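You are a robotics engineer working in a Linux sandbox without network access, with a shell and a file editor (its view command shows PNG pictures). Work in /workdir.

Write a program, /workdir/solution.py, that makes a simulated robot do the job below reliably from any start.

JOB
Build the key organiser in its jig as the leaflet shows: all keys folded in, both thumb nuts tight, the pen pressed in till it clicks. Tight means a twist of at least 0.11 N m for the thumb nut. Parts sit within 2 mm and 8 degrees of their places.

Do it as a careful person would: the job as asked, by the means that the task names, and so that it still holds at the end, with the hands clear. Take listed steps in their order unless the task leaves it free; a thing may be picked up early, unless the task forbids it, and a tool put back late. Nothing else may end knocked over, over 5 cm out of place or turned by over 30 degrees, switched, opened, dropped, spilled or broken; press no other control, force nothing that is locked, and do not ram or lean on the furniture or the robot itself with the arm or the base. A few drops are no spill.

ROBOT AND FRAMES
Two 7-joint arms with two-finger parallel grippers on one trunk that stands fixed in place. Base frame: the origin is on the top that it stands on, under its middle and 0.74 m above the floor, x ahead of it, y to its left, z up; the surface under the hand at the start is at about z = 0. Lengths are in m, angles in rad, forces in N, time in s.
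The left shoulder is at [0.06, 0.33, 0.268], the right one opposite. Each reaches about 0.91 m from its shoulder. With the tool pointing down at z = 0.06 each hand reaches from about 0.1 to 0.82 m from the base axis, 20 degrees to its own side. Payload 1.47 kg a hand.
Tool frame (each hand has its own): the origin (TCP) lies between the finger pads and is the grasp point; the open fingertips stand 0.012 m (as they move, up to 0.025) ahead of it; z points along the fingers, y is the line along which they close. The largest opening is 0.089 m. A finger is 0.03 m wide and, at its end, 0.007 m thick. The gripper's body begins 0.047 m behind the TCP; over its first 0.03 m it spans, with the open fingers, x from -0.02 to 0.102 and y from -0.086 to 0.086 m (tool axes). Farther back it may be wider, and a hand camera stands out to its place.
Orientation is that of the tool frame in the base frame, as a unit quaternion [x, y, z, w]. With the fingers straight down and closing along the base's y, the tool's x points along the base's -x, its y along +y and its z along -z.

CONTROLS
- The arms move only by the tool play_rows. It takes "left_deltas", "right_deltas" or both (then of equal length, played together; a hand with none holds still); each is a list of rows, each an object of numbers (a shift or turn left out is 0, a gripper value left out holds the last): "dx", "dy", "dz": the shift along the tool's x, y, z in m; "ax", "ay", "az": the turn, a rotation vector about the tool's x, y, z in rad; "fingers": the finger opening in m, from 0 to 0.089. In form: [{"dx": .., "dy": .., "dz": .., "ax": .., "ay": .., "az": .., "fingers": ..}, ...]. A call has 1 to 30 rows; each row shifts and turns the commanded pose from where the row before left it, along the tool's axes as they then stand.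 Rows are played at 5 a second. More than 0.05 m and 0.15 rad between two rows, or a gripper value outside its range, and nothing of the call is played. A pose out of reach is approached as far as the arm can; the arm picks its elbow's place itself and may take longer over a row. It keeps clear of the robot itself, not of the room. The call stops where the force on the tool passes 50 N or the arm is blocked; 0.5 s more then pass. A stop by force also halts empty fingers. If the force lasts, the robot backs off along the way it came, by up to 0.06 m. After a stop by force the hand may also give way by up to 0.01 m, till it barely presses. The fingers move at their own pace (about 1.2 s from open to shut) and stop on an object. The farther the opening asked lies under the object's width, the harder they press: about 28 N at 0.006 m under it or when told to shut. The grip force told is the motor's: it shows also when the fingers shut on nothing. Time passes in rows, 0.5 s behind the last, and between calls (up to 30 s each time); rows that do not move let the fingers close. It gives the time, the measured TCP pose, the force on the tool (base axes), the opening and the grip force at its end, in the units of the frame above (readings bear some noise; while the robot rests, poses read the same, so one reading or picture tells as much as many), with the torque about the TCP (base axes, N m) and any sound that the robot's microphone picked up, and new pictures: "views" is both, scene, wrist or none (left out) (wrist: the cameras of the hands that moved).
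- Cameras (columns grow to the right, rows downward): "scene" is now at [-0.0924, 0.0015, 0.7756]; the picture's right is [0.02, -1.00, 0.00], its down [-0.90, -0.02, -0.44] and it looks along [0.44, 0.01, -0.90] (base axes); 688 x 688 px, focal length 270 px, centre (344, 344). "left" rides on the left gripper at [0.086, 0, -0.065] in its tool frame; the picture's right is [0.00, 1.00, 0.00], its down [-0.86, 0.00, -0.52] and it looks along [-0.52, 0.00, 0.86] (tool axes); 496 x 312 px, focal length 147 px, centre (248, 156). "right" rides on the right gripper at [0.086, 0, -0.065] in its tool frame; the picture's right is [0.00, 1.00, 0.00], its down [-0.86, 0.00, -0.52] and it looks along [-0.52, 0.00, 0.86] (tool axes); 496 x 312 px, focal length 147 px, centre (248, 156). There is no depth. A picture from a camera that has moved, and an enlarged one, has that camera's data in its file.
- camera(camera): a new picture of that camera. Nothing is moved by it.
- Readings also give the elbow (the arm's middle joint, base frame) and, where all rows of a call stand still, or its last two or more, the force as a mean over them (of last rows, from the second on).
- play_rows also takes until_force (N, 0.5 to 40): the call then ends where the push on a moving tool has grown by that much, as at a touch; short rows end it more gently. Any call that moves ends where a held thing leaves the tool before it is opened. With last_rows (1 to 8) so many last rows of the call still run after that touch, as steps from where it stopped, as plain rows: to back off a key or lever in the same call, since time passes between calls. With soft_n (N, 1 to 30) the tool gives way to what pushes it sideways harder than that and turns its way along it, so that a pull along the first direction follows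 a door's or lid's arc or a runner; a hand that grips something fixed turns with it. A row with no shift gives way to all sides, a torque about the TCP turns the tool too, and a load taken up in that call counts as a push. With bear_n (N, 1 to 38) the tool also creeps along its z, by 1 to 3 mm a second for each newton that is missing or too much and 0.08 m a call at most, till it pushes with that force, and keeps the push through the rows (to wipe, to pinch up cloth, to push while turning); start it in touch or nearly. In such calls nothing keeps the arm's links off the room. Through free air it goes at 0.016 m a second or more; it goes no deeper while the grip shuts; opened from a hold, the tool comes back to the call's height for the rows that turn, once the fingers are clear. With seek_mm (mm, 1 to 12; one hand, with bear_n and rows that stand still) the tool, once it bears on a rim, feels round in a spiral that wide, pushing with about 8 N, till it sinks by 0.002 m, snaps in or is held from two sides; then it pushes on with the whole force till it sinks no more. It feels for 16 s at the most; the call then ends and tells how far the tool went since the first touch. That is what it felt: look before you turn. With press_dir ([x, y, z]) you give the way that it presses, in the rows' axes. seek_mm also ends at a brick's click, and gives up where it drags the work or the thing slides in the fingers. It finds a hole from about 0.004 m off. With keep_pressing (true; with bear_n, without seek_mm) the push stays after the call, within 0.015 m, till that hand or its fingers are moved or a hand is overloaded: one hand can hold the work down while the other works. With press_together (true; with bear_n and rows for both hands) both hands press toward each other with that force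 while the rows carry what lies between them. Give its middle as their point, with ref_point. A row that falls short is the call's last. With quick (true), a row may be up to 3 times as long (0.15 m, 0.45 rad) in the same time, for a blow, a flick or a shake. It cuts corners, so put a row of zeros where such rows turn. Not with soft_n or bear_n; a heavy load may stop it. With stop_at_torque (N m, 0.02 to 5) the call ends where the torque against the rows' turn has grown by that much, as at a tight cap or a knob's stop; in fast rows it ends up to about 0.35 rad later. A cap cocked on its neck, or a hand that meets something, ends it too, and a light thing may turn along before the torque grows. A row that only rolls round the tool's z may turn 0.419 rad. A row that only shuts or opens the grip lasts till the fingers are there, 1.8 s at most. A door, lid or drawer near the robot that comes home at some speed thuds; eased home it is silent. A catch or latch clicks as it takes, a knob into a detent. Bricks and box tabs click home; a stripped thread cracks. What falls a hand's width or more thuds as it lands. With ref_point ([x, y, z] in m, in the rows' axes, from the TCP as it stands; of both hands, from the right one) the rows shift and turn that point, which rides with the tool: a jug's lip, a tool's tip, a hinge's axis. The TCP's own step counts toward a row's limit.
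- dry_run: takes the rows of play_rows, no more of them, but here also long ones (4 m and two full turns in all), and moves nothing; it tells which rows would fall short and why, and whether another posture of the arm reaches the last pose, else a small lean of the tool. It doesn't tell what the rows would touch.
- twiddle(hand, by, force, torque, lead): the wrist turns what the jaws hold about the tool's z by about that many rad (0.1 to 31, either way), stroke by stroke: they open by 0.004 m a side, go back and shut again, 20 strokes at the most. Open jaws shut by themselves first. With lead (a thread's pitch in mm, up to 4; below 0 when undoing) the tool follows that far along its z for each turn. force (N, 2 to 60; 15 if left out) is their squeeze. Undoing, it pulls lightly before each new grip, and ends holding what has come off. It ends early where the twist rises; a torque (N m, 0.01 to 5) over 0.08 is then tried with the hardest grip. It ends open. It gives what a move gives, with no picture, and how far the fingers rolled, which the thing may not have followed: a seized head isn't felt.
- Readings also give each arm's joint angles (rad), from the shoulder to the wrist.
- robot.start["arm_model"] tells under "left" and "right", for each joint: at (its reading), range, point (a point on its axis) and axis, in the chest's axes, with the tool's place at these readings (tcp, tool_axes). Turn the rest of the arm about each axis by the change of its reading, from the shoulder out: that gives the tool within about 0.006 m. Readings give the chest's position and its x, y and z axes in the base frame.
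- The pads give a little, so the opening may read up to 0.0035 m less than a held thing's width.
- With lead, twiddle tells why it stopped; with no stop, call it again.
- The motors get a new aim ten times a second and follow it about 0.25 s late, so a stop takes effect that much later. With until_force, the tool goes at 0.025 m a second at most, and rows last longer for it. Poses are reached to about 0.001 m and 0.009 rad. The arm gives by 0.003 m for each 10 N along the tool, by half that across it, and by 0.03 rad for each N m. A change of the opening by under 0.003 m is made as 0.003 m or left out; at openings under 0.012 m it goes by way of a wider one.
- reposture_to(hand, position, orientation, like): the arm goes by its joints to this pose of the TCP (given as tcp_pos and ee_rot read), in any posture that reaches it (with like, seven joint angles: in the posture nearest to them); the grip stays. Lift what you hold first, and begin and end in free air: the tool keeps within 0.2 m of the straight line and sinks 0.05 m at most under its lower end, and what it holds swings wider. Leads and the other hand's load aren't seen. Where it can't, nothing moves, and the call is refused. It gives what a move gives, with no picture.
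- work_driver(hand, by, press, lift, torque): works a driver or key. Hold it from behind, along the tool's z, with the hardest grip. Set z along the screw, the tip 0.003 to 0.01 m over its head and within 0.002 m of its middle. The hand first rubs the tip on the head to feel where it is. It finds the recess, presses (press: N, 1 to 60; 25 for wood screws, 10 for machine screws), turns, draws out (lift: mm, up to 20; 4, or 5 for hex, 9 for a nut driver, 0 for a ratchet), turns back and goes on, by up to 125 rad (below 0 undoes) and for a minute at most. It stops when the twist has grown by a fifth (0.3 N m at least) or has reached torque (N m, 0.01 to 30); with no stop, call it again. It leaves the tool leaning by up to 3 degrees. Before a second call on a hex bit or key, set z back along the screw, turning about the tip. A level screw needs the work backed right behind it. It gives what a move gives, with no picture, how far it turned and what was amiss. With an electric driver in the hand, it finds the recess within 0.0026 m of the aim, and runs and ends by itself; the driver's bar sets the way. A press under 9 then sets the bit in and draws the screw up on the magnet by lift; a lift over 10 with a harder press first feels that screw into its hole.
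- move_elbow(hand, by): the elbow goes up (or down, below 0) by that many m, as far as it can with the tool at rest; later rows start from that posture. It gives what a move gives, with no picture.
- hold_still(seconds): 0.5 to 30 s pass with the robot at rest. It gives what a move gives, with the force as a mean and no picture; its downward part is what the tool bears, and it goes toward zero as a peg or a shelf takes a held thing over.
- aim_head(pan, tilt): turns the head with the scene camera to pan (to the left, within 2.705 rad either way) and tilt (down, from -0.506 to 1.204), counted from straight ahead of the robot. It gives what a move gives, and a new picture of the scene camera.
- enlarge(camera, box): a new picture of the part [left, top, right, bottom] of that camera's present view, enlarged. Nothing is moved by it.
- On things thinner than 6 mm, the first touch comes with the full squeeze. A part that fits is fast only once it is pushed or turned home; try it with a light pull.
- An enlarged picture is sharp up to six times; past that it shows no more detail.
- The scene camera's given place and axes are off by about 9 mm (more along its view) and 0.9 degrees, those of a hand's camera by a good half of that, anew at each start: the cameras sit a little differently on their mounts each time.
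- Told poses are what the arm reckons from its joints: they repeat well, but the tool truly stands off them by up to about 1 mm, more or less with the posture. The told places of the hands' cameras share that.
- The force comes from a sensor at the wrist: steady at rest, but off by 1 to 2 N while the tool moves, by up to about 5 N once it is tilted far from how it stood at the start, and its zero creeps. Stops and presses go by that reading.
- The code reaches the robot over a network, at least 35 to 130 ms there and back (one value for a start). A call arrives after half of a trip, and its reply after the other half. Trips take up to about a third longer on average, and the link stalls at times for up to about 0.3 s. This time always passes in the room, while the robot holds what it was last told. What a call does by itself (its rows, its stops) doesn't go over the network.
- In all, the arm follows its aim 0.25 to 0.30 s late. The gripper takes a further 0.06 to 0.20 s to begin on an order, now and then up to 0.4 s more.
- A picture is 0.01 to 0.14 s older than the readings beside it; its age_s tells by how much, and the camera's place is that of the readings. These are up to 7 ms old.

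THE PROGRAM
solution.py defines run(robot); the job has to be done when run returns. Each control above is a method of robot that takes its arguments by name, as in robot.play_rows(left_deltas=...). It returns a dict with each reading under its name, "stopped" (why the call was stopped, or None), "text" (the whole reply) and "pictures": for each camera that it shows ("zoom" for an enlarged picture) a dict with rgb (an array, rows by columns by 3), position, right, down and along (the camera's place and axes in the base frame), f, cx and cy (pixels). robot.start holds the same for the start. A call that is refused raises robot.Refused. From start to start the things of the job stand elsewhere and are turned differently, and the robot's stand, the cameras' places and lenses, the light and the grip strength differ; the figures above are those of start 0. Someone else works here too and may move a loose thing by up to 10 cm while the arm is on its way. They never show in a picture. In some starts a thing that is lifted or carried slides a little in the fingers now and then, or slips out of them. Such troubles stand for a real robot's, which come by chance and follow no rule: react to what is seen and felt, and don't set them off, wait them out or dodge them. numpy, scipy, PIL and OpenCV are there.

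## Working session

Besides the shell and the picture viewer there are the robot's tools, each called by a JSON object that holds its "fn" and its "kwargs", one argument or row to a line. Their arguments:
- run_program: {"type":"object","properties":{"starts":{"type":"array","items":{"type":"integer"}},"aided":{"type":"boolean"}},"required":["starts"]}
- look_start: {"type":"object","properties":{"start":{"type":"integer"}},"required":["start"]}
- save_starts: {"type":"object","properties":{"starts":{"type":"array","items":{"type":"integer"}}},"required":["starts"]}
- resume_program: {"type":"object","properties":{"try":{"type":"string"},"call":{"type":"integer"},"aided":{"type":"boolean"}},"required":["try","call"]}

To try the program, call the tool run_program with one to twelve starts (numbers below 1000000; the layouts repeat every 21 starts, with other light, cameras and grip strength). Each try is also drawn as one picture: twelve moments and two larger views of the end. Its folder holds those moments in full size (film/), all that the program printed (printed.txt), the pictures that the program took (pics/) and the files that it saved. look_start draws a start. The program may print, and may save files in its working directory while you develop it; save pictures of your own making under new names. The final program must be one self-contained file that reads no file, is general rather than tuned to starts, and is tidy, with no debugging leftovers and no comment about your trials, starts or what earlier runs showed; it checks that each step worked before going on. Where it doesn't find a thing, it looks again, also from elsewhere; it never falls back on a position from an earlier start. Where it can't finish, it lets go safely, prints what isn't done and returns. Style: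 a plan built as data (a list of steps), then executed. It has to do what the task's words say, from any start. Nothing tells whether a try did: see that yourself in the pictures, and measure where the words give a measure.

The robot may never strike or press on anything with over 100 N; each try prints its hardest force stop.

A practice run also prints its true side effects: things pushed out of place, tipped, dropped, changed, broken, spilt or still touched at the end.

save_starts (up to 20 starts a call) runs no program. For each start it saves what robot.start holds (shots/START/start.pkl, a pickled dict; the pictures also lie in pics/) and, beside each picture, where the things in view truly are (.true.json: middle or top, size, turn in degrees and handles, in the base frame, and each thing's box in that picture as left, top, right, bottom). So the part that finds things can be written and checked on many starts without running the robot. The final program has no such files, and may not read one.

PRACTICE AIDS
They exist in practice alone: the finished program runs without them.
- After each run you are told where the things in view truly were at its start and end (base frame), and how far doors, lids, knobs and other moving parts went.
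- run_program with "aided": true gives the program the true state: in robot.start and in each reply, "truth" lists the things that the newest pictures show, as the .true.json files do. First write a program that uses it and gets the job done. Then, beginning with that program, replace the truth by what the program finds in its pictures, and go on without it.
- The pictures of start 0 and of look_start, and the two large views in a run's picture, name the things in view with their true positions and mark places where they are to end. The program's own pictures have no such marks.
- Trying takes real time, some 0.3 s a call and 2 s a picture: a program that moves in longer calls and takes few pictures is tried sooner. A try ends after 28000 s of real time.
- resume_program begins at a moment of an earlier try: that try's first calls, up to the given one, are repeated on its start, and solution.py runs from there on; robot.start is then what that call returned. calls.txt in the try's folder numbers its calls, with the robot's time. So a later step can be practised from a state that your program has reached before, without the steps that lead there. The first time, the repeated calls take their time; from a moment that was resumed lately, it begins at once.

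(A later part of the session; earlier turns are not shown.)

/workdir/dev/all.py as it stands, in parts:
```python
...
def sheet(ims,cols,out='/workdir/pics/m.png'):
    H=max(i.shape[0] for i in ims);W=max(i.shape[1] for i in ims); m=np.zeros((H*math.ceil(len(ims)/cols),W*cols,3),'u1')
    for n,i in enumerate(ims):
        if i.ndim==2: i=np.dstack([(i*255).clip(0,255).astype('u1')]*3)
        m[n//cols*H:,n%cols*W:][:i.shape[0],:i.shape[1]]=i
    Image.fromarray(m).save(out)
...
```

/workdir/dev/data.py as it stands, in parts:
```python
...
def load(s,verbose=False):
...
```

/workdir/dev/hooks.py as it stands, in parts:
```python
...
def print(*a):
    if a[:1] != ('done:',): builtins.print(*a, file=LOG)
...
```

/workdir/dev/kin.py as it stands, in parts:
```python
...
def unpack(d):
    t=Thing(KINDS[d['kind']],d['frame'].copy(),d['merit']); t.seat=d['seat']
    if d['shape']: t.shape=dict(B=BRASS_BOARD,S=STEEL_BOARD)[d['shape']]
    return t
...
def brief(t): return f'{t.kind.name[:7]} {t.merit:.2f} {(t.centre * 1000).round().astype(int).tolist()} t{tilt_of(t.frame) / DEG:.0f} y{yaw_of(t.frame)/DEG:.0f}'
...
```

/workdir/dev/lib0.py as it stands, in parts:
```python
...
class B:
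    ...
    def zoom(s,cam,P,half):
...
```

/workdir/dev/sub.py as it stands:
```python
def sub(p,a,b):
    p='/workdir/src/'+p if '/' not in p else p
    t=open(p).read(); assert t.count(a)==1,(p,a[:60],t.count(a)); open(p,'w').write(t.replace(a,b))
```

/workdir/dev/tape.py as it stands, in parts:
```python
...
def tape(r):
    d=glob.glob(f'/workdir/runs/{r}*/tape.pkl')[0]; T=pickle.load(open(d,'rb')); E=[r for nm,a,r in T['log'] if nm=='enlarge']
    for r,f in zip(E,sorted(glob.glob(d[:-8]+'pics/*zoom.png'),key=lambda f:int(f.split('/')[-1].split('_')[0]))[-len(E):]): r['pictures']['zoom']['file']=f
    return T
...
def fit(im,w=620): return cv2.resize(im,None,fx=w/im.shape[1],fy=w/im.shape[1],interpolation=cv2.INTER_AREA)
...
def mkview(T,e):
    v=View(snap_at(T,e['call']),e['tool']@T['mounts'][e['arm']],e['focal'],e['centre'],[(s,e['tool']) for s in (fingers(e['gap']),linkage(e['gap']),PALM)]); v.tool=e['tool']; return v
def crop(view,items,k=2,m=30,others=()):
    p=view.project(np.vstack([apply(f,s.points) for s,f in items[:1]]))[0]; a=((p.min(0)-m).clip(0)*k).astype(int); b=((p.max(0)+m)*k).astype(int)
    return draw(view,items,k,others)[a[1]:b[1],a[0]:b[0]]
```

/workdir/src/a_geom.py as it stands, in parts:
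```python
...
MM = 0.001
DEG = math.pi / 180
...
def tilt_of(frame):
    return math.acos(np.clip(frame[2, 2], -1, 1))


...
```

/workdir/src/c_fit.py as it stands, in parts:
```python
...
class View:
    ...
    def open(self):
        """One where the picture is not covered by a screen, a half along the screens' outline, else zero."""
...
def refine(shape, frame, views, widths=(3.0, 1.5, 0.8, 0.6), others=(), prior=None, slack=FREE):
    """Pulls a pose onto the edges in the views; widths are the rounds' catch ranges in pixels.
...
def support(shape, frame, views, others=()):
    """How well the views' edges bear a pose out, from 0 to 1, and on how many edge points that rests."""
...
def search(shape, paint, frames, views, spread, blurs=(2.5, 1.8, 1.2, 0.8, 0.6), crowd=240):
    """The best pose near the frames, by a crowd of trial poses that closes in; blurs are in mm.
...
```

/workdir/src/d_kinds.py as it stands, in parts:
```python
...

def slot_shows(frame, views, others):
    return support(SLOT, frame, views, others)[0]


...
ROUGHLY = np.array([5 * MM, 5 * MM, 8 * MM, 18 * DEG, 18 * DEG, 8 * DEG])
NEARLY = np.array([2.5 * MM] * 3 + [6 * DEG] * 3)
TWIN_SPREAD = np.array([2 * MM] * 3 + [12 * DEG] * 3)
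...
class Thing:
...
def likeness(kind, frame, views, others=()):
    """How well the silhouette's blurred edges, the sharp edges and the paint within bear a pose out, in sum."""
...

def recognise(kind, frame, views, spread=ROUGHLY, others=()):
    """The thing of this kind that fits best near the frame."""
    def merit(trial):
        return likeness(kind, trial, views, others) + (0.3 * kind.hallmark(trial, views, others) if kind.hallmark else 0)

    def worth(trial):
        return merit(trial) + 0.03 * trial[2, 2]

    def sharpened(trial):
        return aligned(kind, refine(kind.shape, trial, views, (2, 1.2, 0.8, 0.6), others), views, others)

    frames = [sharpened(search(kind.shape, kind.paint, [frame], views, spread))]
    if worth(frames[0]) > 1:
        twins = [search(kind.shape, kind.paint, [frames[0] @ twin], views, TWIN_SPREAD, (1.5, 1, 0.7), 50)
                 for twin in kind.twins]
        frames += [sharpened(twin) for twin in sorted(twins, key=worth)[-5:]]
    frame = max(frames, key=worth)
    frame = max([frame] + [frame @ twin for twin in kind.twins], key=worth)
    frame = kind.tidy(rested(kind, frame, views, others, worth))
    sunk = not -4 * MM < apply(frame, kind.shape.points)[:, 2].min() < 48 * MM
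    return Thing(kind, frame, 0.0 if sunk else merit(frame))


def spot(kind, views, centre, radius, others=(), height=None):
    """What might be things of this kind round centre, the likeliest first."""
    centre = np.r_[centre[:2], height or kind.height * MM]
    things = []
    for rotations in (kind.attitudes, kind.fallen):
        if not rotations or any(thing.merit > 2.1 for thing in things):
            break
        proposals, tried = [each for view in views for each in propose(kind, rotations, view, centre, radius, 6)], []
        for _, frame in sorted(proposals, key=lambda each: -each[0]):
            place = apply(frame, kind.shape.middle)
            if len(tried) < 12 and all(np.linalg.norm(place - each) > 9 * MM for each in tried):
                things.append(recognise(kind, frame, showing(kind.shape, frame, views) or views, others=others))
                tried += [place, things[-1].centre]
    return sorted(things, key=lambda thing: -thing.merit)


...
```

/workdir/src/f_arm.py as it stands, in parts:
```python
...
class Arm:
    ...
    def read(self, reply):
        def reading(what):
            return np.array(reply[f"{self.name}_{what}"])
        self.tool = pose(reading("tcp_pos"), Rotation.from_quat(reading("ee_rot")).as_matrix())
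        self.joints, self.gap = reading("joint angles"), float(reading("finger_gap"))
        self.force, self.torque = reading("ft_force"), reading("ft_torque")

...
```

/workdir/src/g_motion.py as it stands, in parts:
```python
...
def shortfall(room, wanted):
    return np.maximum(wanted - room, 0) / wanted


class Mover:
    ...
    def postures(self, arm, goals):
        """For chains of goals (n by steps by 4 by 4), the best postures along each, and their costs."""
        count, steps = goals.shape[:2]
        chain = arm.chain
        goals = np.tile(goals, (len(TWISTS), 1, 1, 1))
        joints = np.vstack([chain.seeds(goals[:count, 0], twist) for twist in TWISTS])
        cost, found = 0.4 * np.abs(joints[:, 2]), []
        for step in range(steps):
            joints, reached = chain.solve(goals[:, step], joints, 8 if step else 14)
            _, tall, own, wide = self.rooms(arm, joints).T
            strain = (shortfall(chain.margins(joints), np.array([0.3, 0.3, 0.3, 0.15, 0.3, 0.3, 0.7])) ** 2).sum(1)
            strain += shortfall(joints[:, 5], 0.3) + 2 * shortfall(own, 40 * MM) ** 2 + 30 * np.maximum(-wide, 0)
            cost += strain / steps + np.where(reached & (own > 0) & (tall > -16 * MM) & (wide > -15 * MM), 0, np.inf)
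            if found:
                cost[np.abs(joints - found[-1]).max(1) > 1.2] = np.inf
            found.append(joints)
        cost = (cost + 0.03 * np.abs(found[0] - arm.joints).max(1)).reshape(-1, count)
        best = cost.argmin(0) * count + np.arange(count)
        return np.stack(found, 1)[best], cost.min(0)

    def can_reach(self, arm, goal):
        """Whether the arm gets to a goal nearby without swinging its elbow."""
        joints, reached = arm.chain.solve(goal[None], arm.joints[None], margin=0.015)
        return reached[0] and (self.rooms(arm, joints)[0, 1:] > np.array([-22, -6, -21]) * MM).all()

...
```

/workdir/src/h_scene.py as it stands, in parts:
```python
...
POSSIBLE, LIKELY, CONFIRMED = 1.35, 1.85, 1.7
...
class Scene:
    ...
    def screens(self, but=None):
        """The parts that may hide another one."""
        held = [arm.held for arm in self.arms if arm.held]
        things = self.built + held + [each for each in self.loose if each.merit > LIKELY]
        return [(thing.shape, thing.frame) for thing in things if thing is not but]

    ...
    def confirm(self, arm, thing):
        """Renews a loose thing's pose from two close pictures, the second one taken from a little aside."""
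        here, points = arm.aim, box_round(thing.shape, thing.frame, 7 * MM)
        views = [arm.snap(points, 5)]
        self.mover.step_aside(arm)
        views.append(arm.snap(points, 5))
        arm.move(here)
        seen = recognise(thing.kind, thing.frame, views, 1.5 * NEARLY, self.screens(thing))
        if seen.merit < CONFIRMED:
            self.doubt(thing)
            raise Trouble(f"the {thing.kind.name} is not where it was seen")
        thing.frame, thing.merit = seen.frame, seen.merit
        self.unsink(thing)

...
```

```bash
cd /workdir; W=130 dev/lg 027 | grep -v -E "^STEP|lowered to -[01]\.|^rss"
```

```text
== 027_start0
 #314 over right lay cost 4.5 w20 lean15 floor [ 0.91 -0.52 -0.01  2.88 -0.09  1.04  0.52]
 #334 laid thumb n 2.31 [340, -40, 6] t0
 #373 over left lay cost 4.8 w20 lean2  [ 1.36  0.62  0.02  1.57 -0.05  0.94  1.41]
 #393 laid thumb n 1.99 [340, -40, 6] t0
 #415 lowered to 6.6 of 7.8 F [-0.3  0.8  0.7] off [-0.28  0.57] t=604.6 err [ 0.4  -0.73  1.2 ] t1 y-131.0
 #447 bore 24 {'seek_mm': 3} [258.4  99.5  65. ] [-0.9  1.7 -0.6] err [ 1.72 -1.65 -0.45] t1 y-45.0
== 027_start1
the place is out of reach
== 027_start10
 #236 lowered to 18.7 of 18.8 F [ 0.2 -0.6 -0.2] off [-0.19  0.15] t=269.2 err [ 0.84 -1.15  1.68] t0 y-132.0
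 #237 bore 6 {'seek_mm': 3} [411.  100.   52.5] [-0.4  0.9 -0.2] err [ 0.91 -0.75  1.48] t1 y-132.0
the thumb nut is not where it was seen
 #324 over right lay cost 7.8 w20 lean5 floor [ 0.42 -0.12  0.02  2.6  -0.14  0.69 -1.22]
the thumb nut is not where it was seen
 #384 over right lay cost 8.7 w12 lean0 floor [ 0.21 -0.24  0.    2.73 -0.    0.65 -1.35]
the thumb nut is not where it was seen
 #424 lowered to 7.1 of 7.8 F [ 0.9  1.3 -2.7] off [0.47 0.63] t=672.1 err [-0.08  0.86  1.75] t2 y30.0
 #425 bore 6 {'seek_mm': 2} [321.2  72.1  71.3] [-1.2  1.8  6.1] err [0.44 1.03 0.96] t1 y29.0
 #439 over left pass cost 3.2 w62 lean0 floor [ 1.21  1.02  0.03  0.89 -0.03  1.24 -1.3 ]
 #448 over left pass cost 4.4 w62 lean10 floor [ 1.15  0.95  0.03  1.01  0.15  1.15 -1.42]
 #457 over right lay cost 7.0 w14 lean22 floor [ 0.34 -0.7  -0.02  3.07 -0.57  0.77 -1.36]
 #467 over left pass cost 3.3 w62 lean0 floor [ 1.2   1.02  0.04  0.89 -0.03  1.24 -1.3 ]
 #493 handed over
 #503 bore 24 {'seek_mm': 3} [362.4  85.7  63.9] [ 0.5  0.6 11.1] err [ 0.53 -0.16 -1.96] t0 y19.0
  #514 play_rows says ['heard: snap']
 #514 bore 24 {} [366.3  88.8  70.5] [-4.2 -7.4 18.6] None
== 027_start13
the place is out of reach
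== 027_start14
the post scale caught on the pocket's rim
 #71 bore 6 {'seek_mm': 2} [263.6 126.2  43.9] [-0.3 -1.   4.3] err [ 1.36 -0.02  0.85] t0 y24.0
the post scale caught on the pocket's rim
 #80 laid post sc 2.09 [320, -19, 16] t0
 #293 lowered to 19.3 of 18.8 F [-0.3 -1.1  0.4] off [-0.91  0.22] t=356.1 err [ 1.9  -0.43  1.39] t1 y-125.0
 #294 bore 6 {'seek_mm': 3} [321.2 150.8  52.3] [-0.2 -0.6  0.6] err [ 1.   -0.83  2.09] t0 y-125.0
 #432 over right pass cost 4.5 w62 lean10 floor [-0.13 -0.08  0.11  2.53 -0.18  0.79  2.33]
 #461 handed over
 #471 bore 24 {'seek_mm': 3} [279.2 129.6  65. ] [ 0.7  1.  -2.6] err [-0.42 -0.95 -1.18] t0 y-154.0
== 027_start15
the place is out of reach
== 027_start2
 #133 over left lay cost 7.8 w55 lean22 floor [-0.09 -0.33 -0.    2.76 -0.15  1.09 -0.26]
the brass key is not where it was seen
 #161 over left lay cost 7.5 w55 lean0 floor [-0.24 -0.72  0.03  3.06  0.03  0.8   2.65]
 #181 over left lay cost 7.4 w55 lean0 floor [-0.24 -0.72  0.04  3.06  0.03  0.79  2.65]
 #189 over left lay cost 7.1 w55 lean0 floor [-0.24 -0.71  0.05  3.06  0.04  0.79  2.64]
the brass key looks different each time
      2 the brass key is not where it was seen
 #268 over left lay cost 7.3 w55 lean22 floor [-1.21 -0.66  1.08  2.73  0.47  1.21  2.53]
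 #433 lowered to 20.2 of 18.8 F [-0.7 -1.6  1. ] off [ 0.48 -0.49] t=540.4 err [ 0.22 -0.07 -0.09] t0 y-89.0
 #434 bore 6 {'seek_mm': 3} [265.6 104.   55.1] [-0.8 -1.8  1.9] err [ 0.21  0.47 -0.49] t0 y-89.0
 #506 over left lay cost 4.7 w20 lean21  [ 1.19  0.58 -0.01  1.62  0.37  1.12  0.96]
 #524 laid thumb n 2.22 [360, 40, 6] t0
 #559 over left pass cost 3.5 w62 lean0 floor [ 1.21  0.74 -0.01  1.36  0.01  1.03  0.84]
 #586 handed over
 #597 bore 24 {'seek_mm': 3} [236.1 139.8  63.1] [ 0.  -0.7  1. ] err [ 0.08  0.57 -1.89] t0 y126.0
== 027_start7
 #198 lowered to 21.7 of 21.0 F [-0.4  0.7  0.3] off [0.22 0.22] t=252.8 err [-1.18  0.98  1.48] t1 y138.0
 #199 bore 6 {'seek_mm': 3} [ 288.8 -207.    49.4] [-0.2  0.1  0.6] err [-0.75  1.16  1.61] t1 y138.0
 #259 lowered to 19.3 of 18.8 F [-0.7  0.5  0.1] off [0.57 0.41] t=317.7 err [ 69.42 -61.58  19.47] t0 y-76.0
 #260 bore 6 {'seek_mm': 3} [ 287.  -206.5   51.9] [-0.2  0.4  1.1] err [ 68.98 -60.31   4.27] t0 y-76.0
 #304 over right lay cost 4.2 w20 lean10  [-0.5  -0.55 -0.01  2.93  0.11  0.92  0.47]
 #347 over right lay cost 4.2 w20 lean10  [-0.58 -0.72 -0.01  3.02 -0.02  1.01 -0.05]
 #365 laid thumb n 1.94 [340, -80, 6] t0
 #417 bore 24 {'seek_mm': 3} [ 254.5 -177.3   64.8] [0.  0.5 0.1] err [ 1.91 -0.29 -1.87] t0 y-42.0
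```

```bash
cd /workdir; export OMP_NUM_THREADS=1; cat > /tmp/e.py <<'EOF'
exec(open('/workdir/dev/sub.py').read())
sub('g_motion.py''',"","") if 0 else None
EOF
cat > /tmp/e.py <<'EOF'
exec(open('/workdir/dev/sub.py').read())
sub('g_motion.py','''2 * shortfall(own, 40 * MM) ** 2 + 30 * np.maximum(-wide, 0)
''','''2 * shortfall(own, 40 * MM) ** 2 + 30 * np.maximum(-wide, 0)
            cost += 400 * np.maximum(-wide - 15 * MM, 0)
''')
sub('g_motion.py','''(wide > -15 * MM)''','''(wide > -50 * MM)''')
sub('g_motion.py','''np.array([-22, -6, -21])''','''np.array([-22, -6, -55])''')
EOF
python3 /tmp/e.py; sed -n '/STEP 2/,/STEP 3/p' runs/027_start2/log.txt | cut -c1-140; sed -n '/STEP 9/,/STEP 11/p' runs/027_start10/log.txt | grep -v twiddle | cut -c1-140;  sed -n '/STEP 0/,/STEP 1/p' runs/027_start14/log.txt | cut -c1-140; grep -m2 stock runs/027_start10/log.txt
```

```text
STEP 2
 #110 stock ['liner 2.49 [329, 354, 18] t0', 'spacer  2.32 [235, 304, 20] t0', 'spacer  2.27 [272, 305, 16] t41', 'brass k 1.67 [266, 379, 1
 #113 over right fit cost 3.3 w55 lean5 floor [ 1.31  1.09 -0.02  0.76  0.03  1.2   1.41]
 #120 confirm right brass k 1.74 [267, 379, 14] t32 -97 err [ 0.58 -0.27 -0.29] t33 y-97.0
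 #124 over left fit cost 3.9 w55 lean7 floor [ 0.33 -0.87 -0.57  3.04 -0.61  1.03  0.19]
 #131 confirm left brass k 1.80 [266, 379, 13] t32 -97 err [ 0.04  0.33 -0.75] t33 y-97.0
 #133 over left lay cost 7.8 w55 lean22 floor [-0.09 -0.33 -0.    2.76 -0.15  1.09 -0.26]
the brass key is not where it was seen
 #147 stock ['liner 2.46 [328, 354, 18] t0', 'spacer  2.35 [235, 304, 19] t0', 'spacer  2.29 [272, 305, 16] t40', 'brass k 1.95 [266, 380, 1
 #151 over right fit cost 3.3 w55 lean5 floor [ 1.3   1.1   0.02  0.74 -0.03  1.21  1.44]
 #157 confirm right brass k 1.83 [266, 379, 13] t32 -97 err [-0.11  0.12 -0.99] t33 y-97.0
 #161 over left lay cost 7.5 w55 lean0 floor [-0.24 -0.72  0.03  3.06  0.03  0.8   2.65]
 #167 confirm left brass k 2.20 [267, 379, 14] t34 -97 err [0.7  0.03 0.07] t33 y-97.0
 #171 over right fit cost 3.7 w55 lean6 floor [1.28 1.08 0.01 0.78 0.05 1.19 1.38]
 #177 confirm right brass k 1.70 [266, 379, 13] t32 -97 err [ 0.06 -0.15 -0.75] t33 y-97.0
 #181 over left lay cost 7.4 w55 lean0 floor [-0.24 -0.72  0.04  3.06  0.03  0.79  2.65]
 #187 confirm left brass k 2.11 [267, 379, 14] t36 -97 err [ 0.88 -0.12 -0.18] t33 y-97.0
 #189 over left lay cost 7.1 w55 lean0 floor [-0.24 -0.71  0.05  3.06  0.04  0.79  2.64]
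 #195 confirm left brass k 2.16 [267, 379, 14] t34 -97 err [ 0.72 -0.04 -0.19] t33 y-97.0
the brass key looks different each time
 #199 over right fit cost 3.9 w55 lean6 floor [1.27 1.1  0.02 0.75 0.04 1.21 1.39]
the brass key is not where it was seen
 #215 stock ['liner 2.45 [328, 354, 18] t0', 'spacer  2.25 [235, 304, 20] t0', 'spacer  2.24 [272, 305, 16] t41', 'brass k 1.96 [266, 379, 1
 #219 over right fit cost 3.3 w55 lean6 floor [ 1.29  1.06  0.03  0.83 -0.03  1.15 -1.71]
 #225 confirm right brass k 2.12 [265, 379, 15] t39 -99 err [-1.23 -0.24  1.34] t33 y-97.0
 #229 over left fit cost 6.3 w8 lean49 floor [-1.19 -0.51 -0.04  2.97  0.66  1.33 -0.41]
 #236 confirm left brass k 2.13 [266, 379, 14] t33 -97 err [-0.02 -0.01 -0.16] t33 y-97.0
 #239 over left fit cost 3.8 w55 lean6 floor [ 0.33 -0.88 -0.56  3.05 -0.62  1.03  0.2 ]
the brass key is not where it was seen
 #254 stock ['liner 2.43 [328, 354, 18] t0', 'spacer  2.29 [272, 305, 16] t40', 'spacer  2.28 [234, 304, 19] t0', 'brass k 1.87 [266, 380, 1
 #258 over right fit cost 3.8 w55 lean6 floor [ 1.29  1.04  0.03  0.87 -0.03  1.12 -1.71]
 #264 confirm right brass k 2.13 [266, 379, 14] t43 -96 err [-0.31 -0.4   0.22] t33 y-97.0
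 #268 over left lay cost 7.3 w55 lean22 floor [-1.21 -0.66  1.08  2.73  0.47  1.21  2.53]
 #274 confirm left brass k 2.07 [266, 379, 15] t0 -99 err [0.05 0.28 0.76] t33 y-97.0
 #277 closed gap 54.0 bite 4.4 grip-plan [-0.24  0.02  0.21]
 #286 held [ 0.17 -0.6   0.    0.36 -7.42  0.08] 0.31 gap 54.0 err [0.47 0.96 1.1 ] t33 y128.0
 #286 jig True [ 0.41 -0.2   0.33 -0.35  0.    0.05] z0.0 sup 0.64 posts [ 0.25 -0.27] -0.17
 #288 lowered to 5.6 of 25.2 F [0.4 0.8 0.5] off [-0.46  0.07] t=395.7 err [0.14 1.04 1.18] t26 y127.0
 #293 jig True [-0.04 -0.24 -0.44  0.05  0.17 -0.07] z-0.4 sup 0.71 posts [ 0.4  -0.25] -0.27
 #293 lies True [0.86 0.86] [ 0.14 -0.43  0.69 -1.16 -2.59  2.66]
 #293 seated True err [0.75 1.24 0.  ] t0 y127.0
STEP 3
STEP 9
 #307 over right fit cost 0.0 w20 lean0  [-0.02 -0.24  0.01  2.74  0.01  0.64  1.56]
the thumb nut is not where it was seen
 #322 stock ['pen 2.06 [305, -323, 12] t90', 'thumb n 1.45 [380, -249, 10] t90', 'thumb n 1.40 [391, -197, 13] t105']
 #324 over right lay cost 7.8 w20 lean5 floor [ 0.42 -0.12  0.02  2.6  -0.14  0.69 -1.22]
 #330 confirm right thumb n 2.19 [389, -191, 14] t0 0 err [-0.29 -0.23  0.17] t0 y47.0
 #333 closed gap 19.1 bite 5.5 grip-plan [ 0.13 -0.   -0.22]
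 #344 held [ 0.97  0.11 -1.5   0.02 -0.04  1.02] 0.62 gap 19.1 err [-0.64  0.67  1.56] t1 y94.0
 #344 jig True [ 0.18  0.28  0.03 -0.31 -0.05  0.06] z0.6 sup 0.67 posts [-0.01 -0.81] -0.0
 #346 lowered to 5.5 of 7.8 F [-0.4 -0.5  0.2] off [ 0.04 -1.25] t=395.8 err [-0.32  1.26  1.86] t0 y94.0
 #355 jig True [-0.39  0.14 -0.73  0.43  0.28  0.09] z-0.1 sup 0.59 posts [-0.48 -0.11] 0.1
 #355 lies True [0.75 0.37] [ 0.46 -1.14  1.9  -0.96 -0.64 -0.  ]
 #355 seated True err [ 0.23  0.56 -0.55] t0 y59.0
STEP 10
 #364 stock ['thumb n 2.07 [386, -333, 14] t0', 'pen 2.05 [305, -324, 12] t90']
 #367 over right fit cost 0.0 w20 lean0  [-0.03 -0.24  0.03  2.73  0.01  0.65  1.56]
the thumb nut is not where it was seen
 #382 stock ['pen 1.98 [305, -324, 12] t90', 'thumb n 1.36 [380, -249, 10] t90']
 #384 over right lay cost 8.7 w12 lean0 floor [ 0.21 -0.24  0.    2.73 -0.    0.65 -1.35]
the thumb nut is not where it was seen
 #400 stock ['pen 2.09 [304, -324, 12] t90', 'thumb n 1.99 [386, -332, 15] t0']
 #403 over right fit cost 0.0 w20 lean0  [ 0.   -0.24 -0.01  2.73 -0.    0.65 -1.58]
 #410 confirm right thumb n 2.18 [386, -332, 15] t0 0 err [ 0.28 -0.04  0.76] t0 y11.0
 #413 closed gap 19.4 bite 5.5 grip-plan [-0.44  0.    0.48]
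 #422 held [ 0.99  0.12 -0.88  0.58 -0.04 -0.94] 0.63 gap 19.4 err [-0.07  1.29  1.35] t1 y30.0
 #422 jig True [ 0.54 -1.23  0.14 -0.04 -0.25 -0.12] z0.0 sup 0.58 posts [-0.06 -0.2 ] 0.16
 #424 lowered to 7.1 of 7.8 F [ 0.9  1.3 -2.7] off [0.47 0.63] t=672.1 err [-0.08  0.86  1.75] t2 y30.0
  #425 play_rows says ['the right tool went since the first touch: [0.0004, -0.0008, 0.0]']
 #425 bore 6 {'seek_mm': 2} [321.2  72.1  71.3] [-1.2  1.8  6.1] err [0.44 1.03 0.96] t1 y29.0
 #436 jig True [-0.23  0.57  0.06  0.02  0.08  0.06] z0.1 sup 0.61 posts [-0.25  0.27] 0.88
 #436 lies True [0.77 0.38] [ 0.33 -0.65  1.65 -1.61  0.03  0.  ]
 #436 seated True err [ 0.39 -0.55 -0.19] t0 y-16.0
STEP 11
STEP 0
 #36 over right fit cost 1.0 w26 lean0  [ 1.23  0.94  0.01  1.01 -0.01  1.19  2.04]
 #45 confirm right post sc 2.09 [277, 331, 34] t0 134 err [ 0.45  0.45 -1.22] t0 y134.0
 #48 closed gap 26.0 bite 2.5 grip-plan [-0.23 -0.18  0.01]
 #57 held [-0.05  0.24 -1.53  0.52 -0.62 -0.16] 0.70 gap 26.0 err [0.14 0.1  0.51] t1 y-155.0
 #57 jig True [ 0.78 -0.86  0.44 -0.   -0.02 -0.14] z0.4 sup 0.84
 #59 lowered to 4.9 of 4.6 F [ 0.1 -0.3  0.3] off [ 0.12 -0.19] t=85.0 err [ 0.42  0.17 -0.3 ] t0 y-155.0
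the post scale caught on the pocket's rim
 #68 held [ 0.08 -0.06 -0.1  -0.23  0.09  0.11] 0.62 gap 26.0 err [1.53 0.01 0.14] t0 y25.0
 #68 jig True [ 0.63 -0.18  0.31 -0.06  0.04  0.09] z0.8 sup 0.71
 #70 lowered to 4.8 of 4.6 F [ 0.  -0.1  0.3] off [-0.12 -0.01] t=96.7 err [1.74 0.09 0.94] t0 y25.0
  #71 play_rows says ['the right tool went since the first touch: [-0.0035, 0.0021, -0.0001]']
 #71 bore 6 {'seek_mm': 2} [263.6 126.2  43.9] [-0.3 -1.   4.3] err [ 1.36 -0.02  0.85] t0 y24.0
the post scale caught on the pocket's rim
 #80 laid post sc 2.09 [320, -19, 16] t0
 #82 over right fit cost 0.7 w26 lean0  [ 0.88  0.02 -0.01  2.46  0.    0.67 -2.27]
 #90 confirm right post sc 2.41 [319, -19, 16] t0 0 err [ 0.35 -0.09  0.3 ] t0 y0.0
 #93 closed gap 26.0 bite 2.5 grip-plan [0.47 0.01 0.39]
 #106 held [-0.36  0.   -0.45 -0.02  0.08  0.09] 0.65 gap 26.0 err [ 0.97 -0.17  0.75] t0 y25.0
 #106 jig True [ 0.19  0.37 -0.19 -0.    0.08  0.03] z0.6 sup 0.69
 #108 lowered to 3.3 of 4.6 F [-0.4 -0.6  0. ] off [ 0.01 -0.32] t=144.9 err [1.09 0.23 0.25] t0 y25.0
 #113 jig True [-0.45 -0.21  0.16  0.04 -0.02 -0.03] z0.7 sup 0.76 posts [ 0.26 -0.3 ] 0.15
 #113 lies True [0.77 0.76] [ 0.13  0.06 -0.22  0.03 -0.18  0.03]
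 #113 seated True err [0.93 0.12 1.18] t0 y25.0
STEP 1
 #32 stock ['liner 2.45 [380, 280, 17] t0', 'spacer  2.36 [330, 232, 19] t0', 'brass k 2.33 [330, 307, 19] t0', 'post sc 2.31 [282, 254, 28] t22', 'spacer  2.24 [286, 231, 19] t0', 'brass k 2.14 [285, 306, 22] t15']
 #32 stock ['pen sca 2.69 [432, -273, 20] t0', 'steel k 2.54 [332, -245, 19] t0', 'steel k 2.51 [287, -245, 19] t0', 'pen 2.26 [304, -323, 12] t90', 'thumb n 2.13 [386, -333, 14] t0', 'thumb n 1.45 [389, -192, 20] t180']
```

```bash
cd /workdir; export OMP_NUM_THREADS=1; cat > /tmp/t.py <<'EOF'
exec(open('/workdir/dev/kin.py').read())
ims=[]
for run,lo,hi in (('027_start10',307,315),('027_start2',133,141),('027_start2',199,207),('026_start12',330,380),('026_start9',335,358)):
    T=tape(run)
    C=[v for v in T['views'] if v['why']=='confirm' and lo<v['call']<=hi]
    for a in range(0,len(C),2):
        views=[mkview(T,e) for e in C[a:a+2]]; th=unpack(C[a]['thing'])
        seen=recognise(th.kind,th.frame,views,1.5*NEARLY); print(run,C[a]['call'],brief(th),'->',brief(seen),support(th.shape,seen.frame,views))
        if seen.merit<1.75: ims+=[fit(crop(v,[(th.shape,seen.frame)],2,35),300) for v in views]
sheet(ims,6)
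EOF
python3 /tmp/t.py
```

```text
027_start10 310 thumb n 2.13 [386, -333, 14] t0 y-0 -> thumb n 1.29 [385, -336, 9] t45 y12 (np.float64(0.17558356025373706), 229)
027_start2 135 brass k 1.80 [266, 379, 13] t32 y-97 -> brass k 1.49 [266, 380, 13] t32 y-97 (np.float64(0.6839286594287021), 389)
027_start2 201 brass k 2.16 [267, 379, 14] t34 y-97 -> brass k 1.64 [266, 379, 12] t32 y-97 (np.float64(0.6508676169210265), 391)
026_start12 357 thumb n 2.19 [359, -304, 10] t25 y-88 -> thumb n 1.12 [362, -319, 10] t90 y97 (np.float64(0.1517103102445779), 218)
026_start12 373 thumb n 2.16 [359, -304, 11] t18 y-94 -> thumb n 2.30 [359, -304, 8] t20 y-90 (np.float64(0.6486909254226235), 193)
026_start9 342 thumb n 2.37 [303, -283, 14] t0 y0 -> thumb n 1.37 [302, -286, 9] t44 y13 (np.float64(0.11898758433607184), 227)
```

View /workdir/pics/m.png

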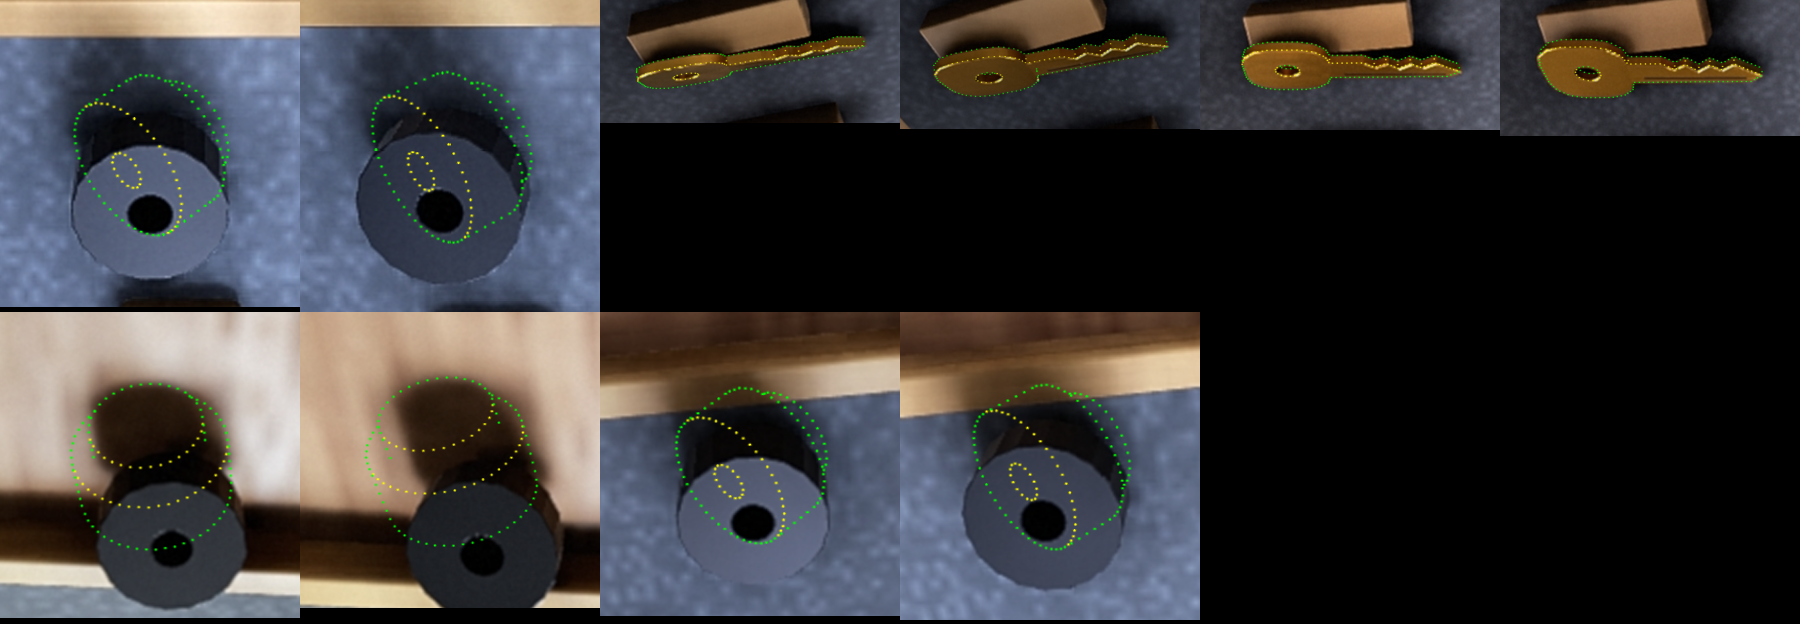

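```bash
cd /workdir; export OMP_NUM_THREADS=1; cat > dev/t_conf.py <<'EOF'
# regression of close looks: python3 dev/t_conf.py "thumb nut,pen" [part/of]
exec(open('/workdir/dev/kin.py').read())
names=sys.argv[1].split(','); part,of=map(int,(sys.argv[2] if len(sys.argv)>2 else '0/1').split('/'))
E={n:[] for n in names}
for d in sorted(glob.glob('/workdir/runs/02[5-7]_start*/tape.pkl'))[part::of]:
    run=d.split('/')[-2]; T=tape(run+'/' if 0 else run[:]) if 0 else None
    T=pickle.load(open(d,'rb')); Z_=[r for nm,a,r in T['log'] if nm=='enlarge']
    for r,f in zip(Z_,sorted(glob.glob(d[:-8]+'pics/*zoom.png'),key=lambda f:int(f.split('/')[-1].split('_')[0]))[-len(Z_):]): r['pictures']['zoom']['file']=f
    C=[v for v in T['views'] if v['why']=='confirm']
    for a in range(0,len(C)-1,2):
        th=unpack(C[a]['thing'])
        if th.kind.name not in names: continue
        views=[mkview(T,e) for e in C[a:a+2]]
        others=[(t.shape,t.frame) for t in map(unpack,C[a]['loose']) if t.merit>LIKELY and not np.allclose(t.frame,th.frame)]
        truth=[e for c in C[a:a+2] for e in T['log'][c['call']-1][2].get('truth',[]) if {'pen':'mini pen','post scale':'post scale'}.get(th.kind.name,th.kind.name.split()[0]) in e['name'] and (th.kind.name!='pen scale' or 'scale' in e['name'])]
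        t=min(truth,key=lambda e:np.linalg.norm(th.centre-e['centre']),default=None)
        real=t is not None and np.linalg.norm(th.centre-t['centre'])<.015
        t0=time.time(); seen=confirmed(th,views,others); t0=time.time()-t0
        s=support(th.shape,seen.frame,views,others)[0]
        if real:
            e=(seen.centre-t['centre'])*1000; tt=min(t['tilt'],180-t['tilt']) if th.kind.reversible else t['tilt']; dt=abs(tilt_of(seen.frame)/DEG-tt)
            E[th.kind.name].append([*np.abs(e),dt,seen.merit,s,t0])
            if np.abs(e[:2]).max()>2 or abs(e[2])>2.6 or dt>7 or seen.merit<CONFIRMED+.05: print(' ',run,C[a]['call'],brief(seen),f'sup {s:.2f}',e.round(1),'true tilt',t['tilt'])
        else: print('  ghost',run,C[a]['call'],brief(seen),f'sup {s:.2f}')
for n in names: print(n,len(E[n]),np.median(E[n],0).round(2),'min',np.min(E[n],0)[4:6].round(2))
EOF
cat > /tmp/e.py <<'EOF'
exec(open('/workdir/dev/sub.py').read())
sub('d_kinds.py','''def slot_shows(''','''def unpainted(rgb):
    return 0 * rgb[..., 0]


def slot_shows(''')
sub('d_kinds.py','''def recognise(kind, frame, views, spread=ROUGHLY, others=()):
    """The thing of this kind that fits best near the frame."""
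    def merit(trial):
        return likeness(kind, trial, views, others) + (0.3 * kind.hallmark(trial, views, others) if kind.hallmark else 0)
''','''def recognise(kind, frame, views, spread=ROUGHLY, others=(), close=False):
    """The thing of this kind that fits best near the frame. In close views its edges count for more than its paint."""
    def merit(trial):
        return (likeness(kind, trial, views, others) + (0.3 * kind.hallmark(trial, views, others) if kind.hallmark else 0)
                + (1.5 * (support(kind.shape, trial, views, others)[0] - 0.4) if close else 0))
''')
sub('d_kinds.py','''    frames = [sharpened(search(kind.shape, kind.paint, [frame], views, spread))]
    if worth(frames[0]) > 1:
        twins = [search(kind.shape, kind.paint, [frames[0] @ twin], views, TWIN_SPREAD, (1.5, 1, 0.7), 50)
                 for twin in kind.twins]
        frames += [sharpened(twin) for twin in sorted(twins, key=worth)[-5:]]
''','''    starts = [(search(kind.shape, paint, [frame], views, spread), paint) for paint in (kind.paint, unpainted)[:1 + close]]
    if close:
        starts.append((refine(kind.shape, frame, views, (8, 6, 4, 3), others, slack=NEARLY), unpainted))
    frame, paint = max(((sharpened(start), paint) for start, paint in starts), key=lambda each: worth(each[0]))
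    frames = [frame]
    if worth(frame) > (0.5 if close else 1):
        twins = [search(kind.shape, paint, [frame @ twin], views, TWIN_SPREAD, (1.5, 1, 0.7), 50) for twin in kind.twins]
        frames += [sharpened(twin) for twin in sorted(twins, key=worth)[-5:]]
''')
sub('d_kinds.py','''def spot(kind, views''','''def confirmed(thing, views, others):
    """The thing as close views show it."""
    return recognise(thing.kind, thing.frame, views, 1.5 * NEARLY, others, close=True)


def spot(kind, views''')
sub('h_scene.py','''recognise(thing.kind, thing.frame, views, 1.5 * NEARLY, self.screens(thing))''','''confirmed(thing, views, self.screens(thing))''')
EOF
python3 /tmp/e.py; (python3 dev/t_conf.py "thumb nut,pen" 0/2 > /tmp/a.txt 2>&1 & python3 dev/t_conf.py "thumb nut,pen" 1/2 > /tmp/b.txt 2>&1; wait); cat /tmp/a.txt /tmp/b.txt
```

```text
  025_start4 389 pen 2.57 [425, -218, 3] t90 y85 sup 0.55 [ 0.1  2.  -0. ] true tilt 90
  025_start4 438 pen 2.47 [425, -218, 4] t96 y85 sup 0.53 [-0.5  2.   0.7] true tilt 90
  026_start1 391 pen 1.72 [261, -122, 7] t140 y-119 sup 0.37 [ 3.5 -5.9  4. ] true tilt 90
  026_start1 421 pen 2.82 [257, -114, 3] t90 y-150 sup 0.63 [-2.5 -1.9  0.1] true tilt 90
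  026_start1 429 pen 2.81 [257, -115, 4] t100 y-151 sup 0.74 [-1.5 -2.7  1.1] true tilt 90
  026_start9 458 pen 2.37 [337, -34, 2] t90 y-150 sup 0.46 [-2.1 -1.3 -0.9] true tilt 90
thumb nut 20 [0.27 0.29 0.36 0.03 2.61 0.66 2.01] min [1.76 0.53]
pen 14 [1.38 1.55 0.56 1.19 2.64 0.61 3.54] min [1.72 0.37]
  026_start4 538 pen 2.54 [425, -218, 3] t90 y85 sup 0.53 [ 0.4  2.2 -0.4] true tilt 90
  ghost 027_start10 387 thumb n 0.73 [384, -249, 10] t90 y-178 sup 0.23
  027_start10 450 pen 2.57 [305, -323, 12] t67 y125 sup 0.59 [0.1 0.7 0.9] true tilt 90
thumb nut 28 [0.28 0.35 0.42 0.05 2.54 0.65 2.06] min [1.76 0.51]
pen 13 [0.28 1.11 0.67 0.06 2.58 0.59 3.49] min [2.29 0.46]
```

```bash
cd /workdir && ls && wc -l src/* && ls runs | tail -20
```

```text
dev
pics
runs
shots
show_truth.py
solution.py
src
start0
   256 src/a_geom.py
   100 src/b_parts.py
   307 src/c_fit.py
   260 src/d_kinds.py
    89 src/e_chain.py
   178 src/f_arm.py
   184 src/g_motion.py
   287 src/h_scene.py
   202 src/i_holds.py
   390 src/j_job.py
  2253 total
026_start0
026_start1
026_start10
026_start11
026_start12
026_start13
026_start2
026_start4
026_start5
026_start7
026_start8
026_start9
027_start0
027_start1
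027_start10
027_start13
027_start14
027_start15
027_start2
027_start7
```

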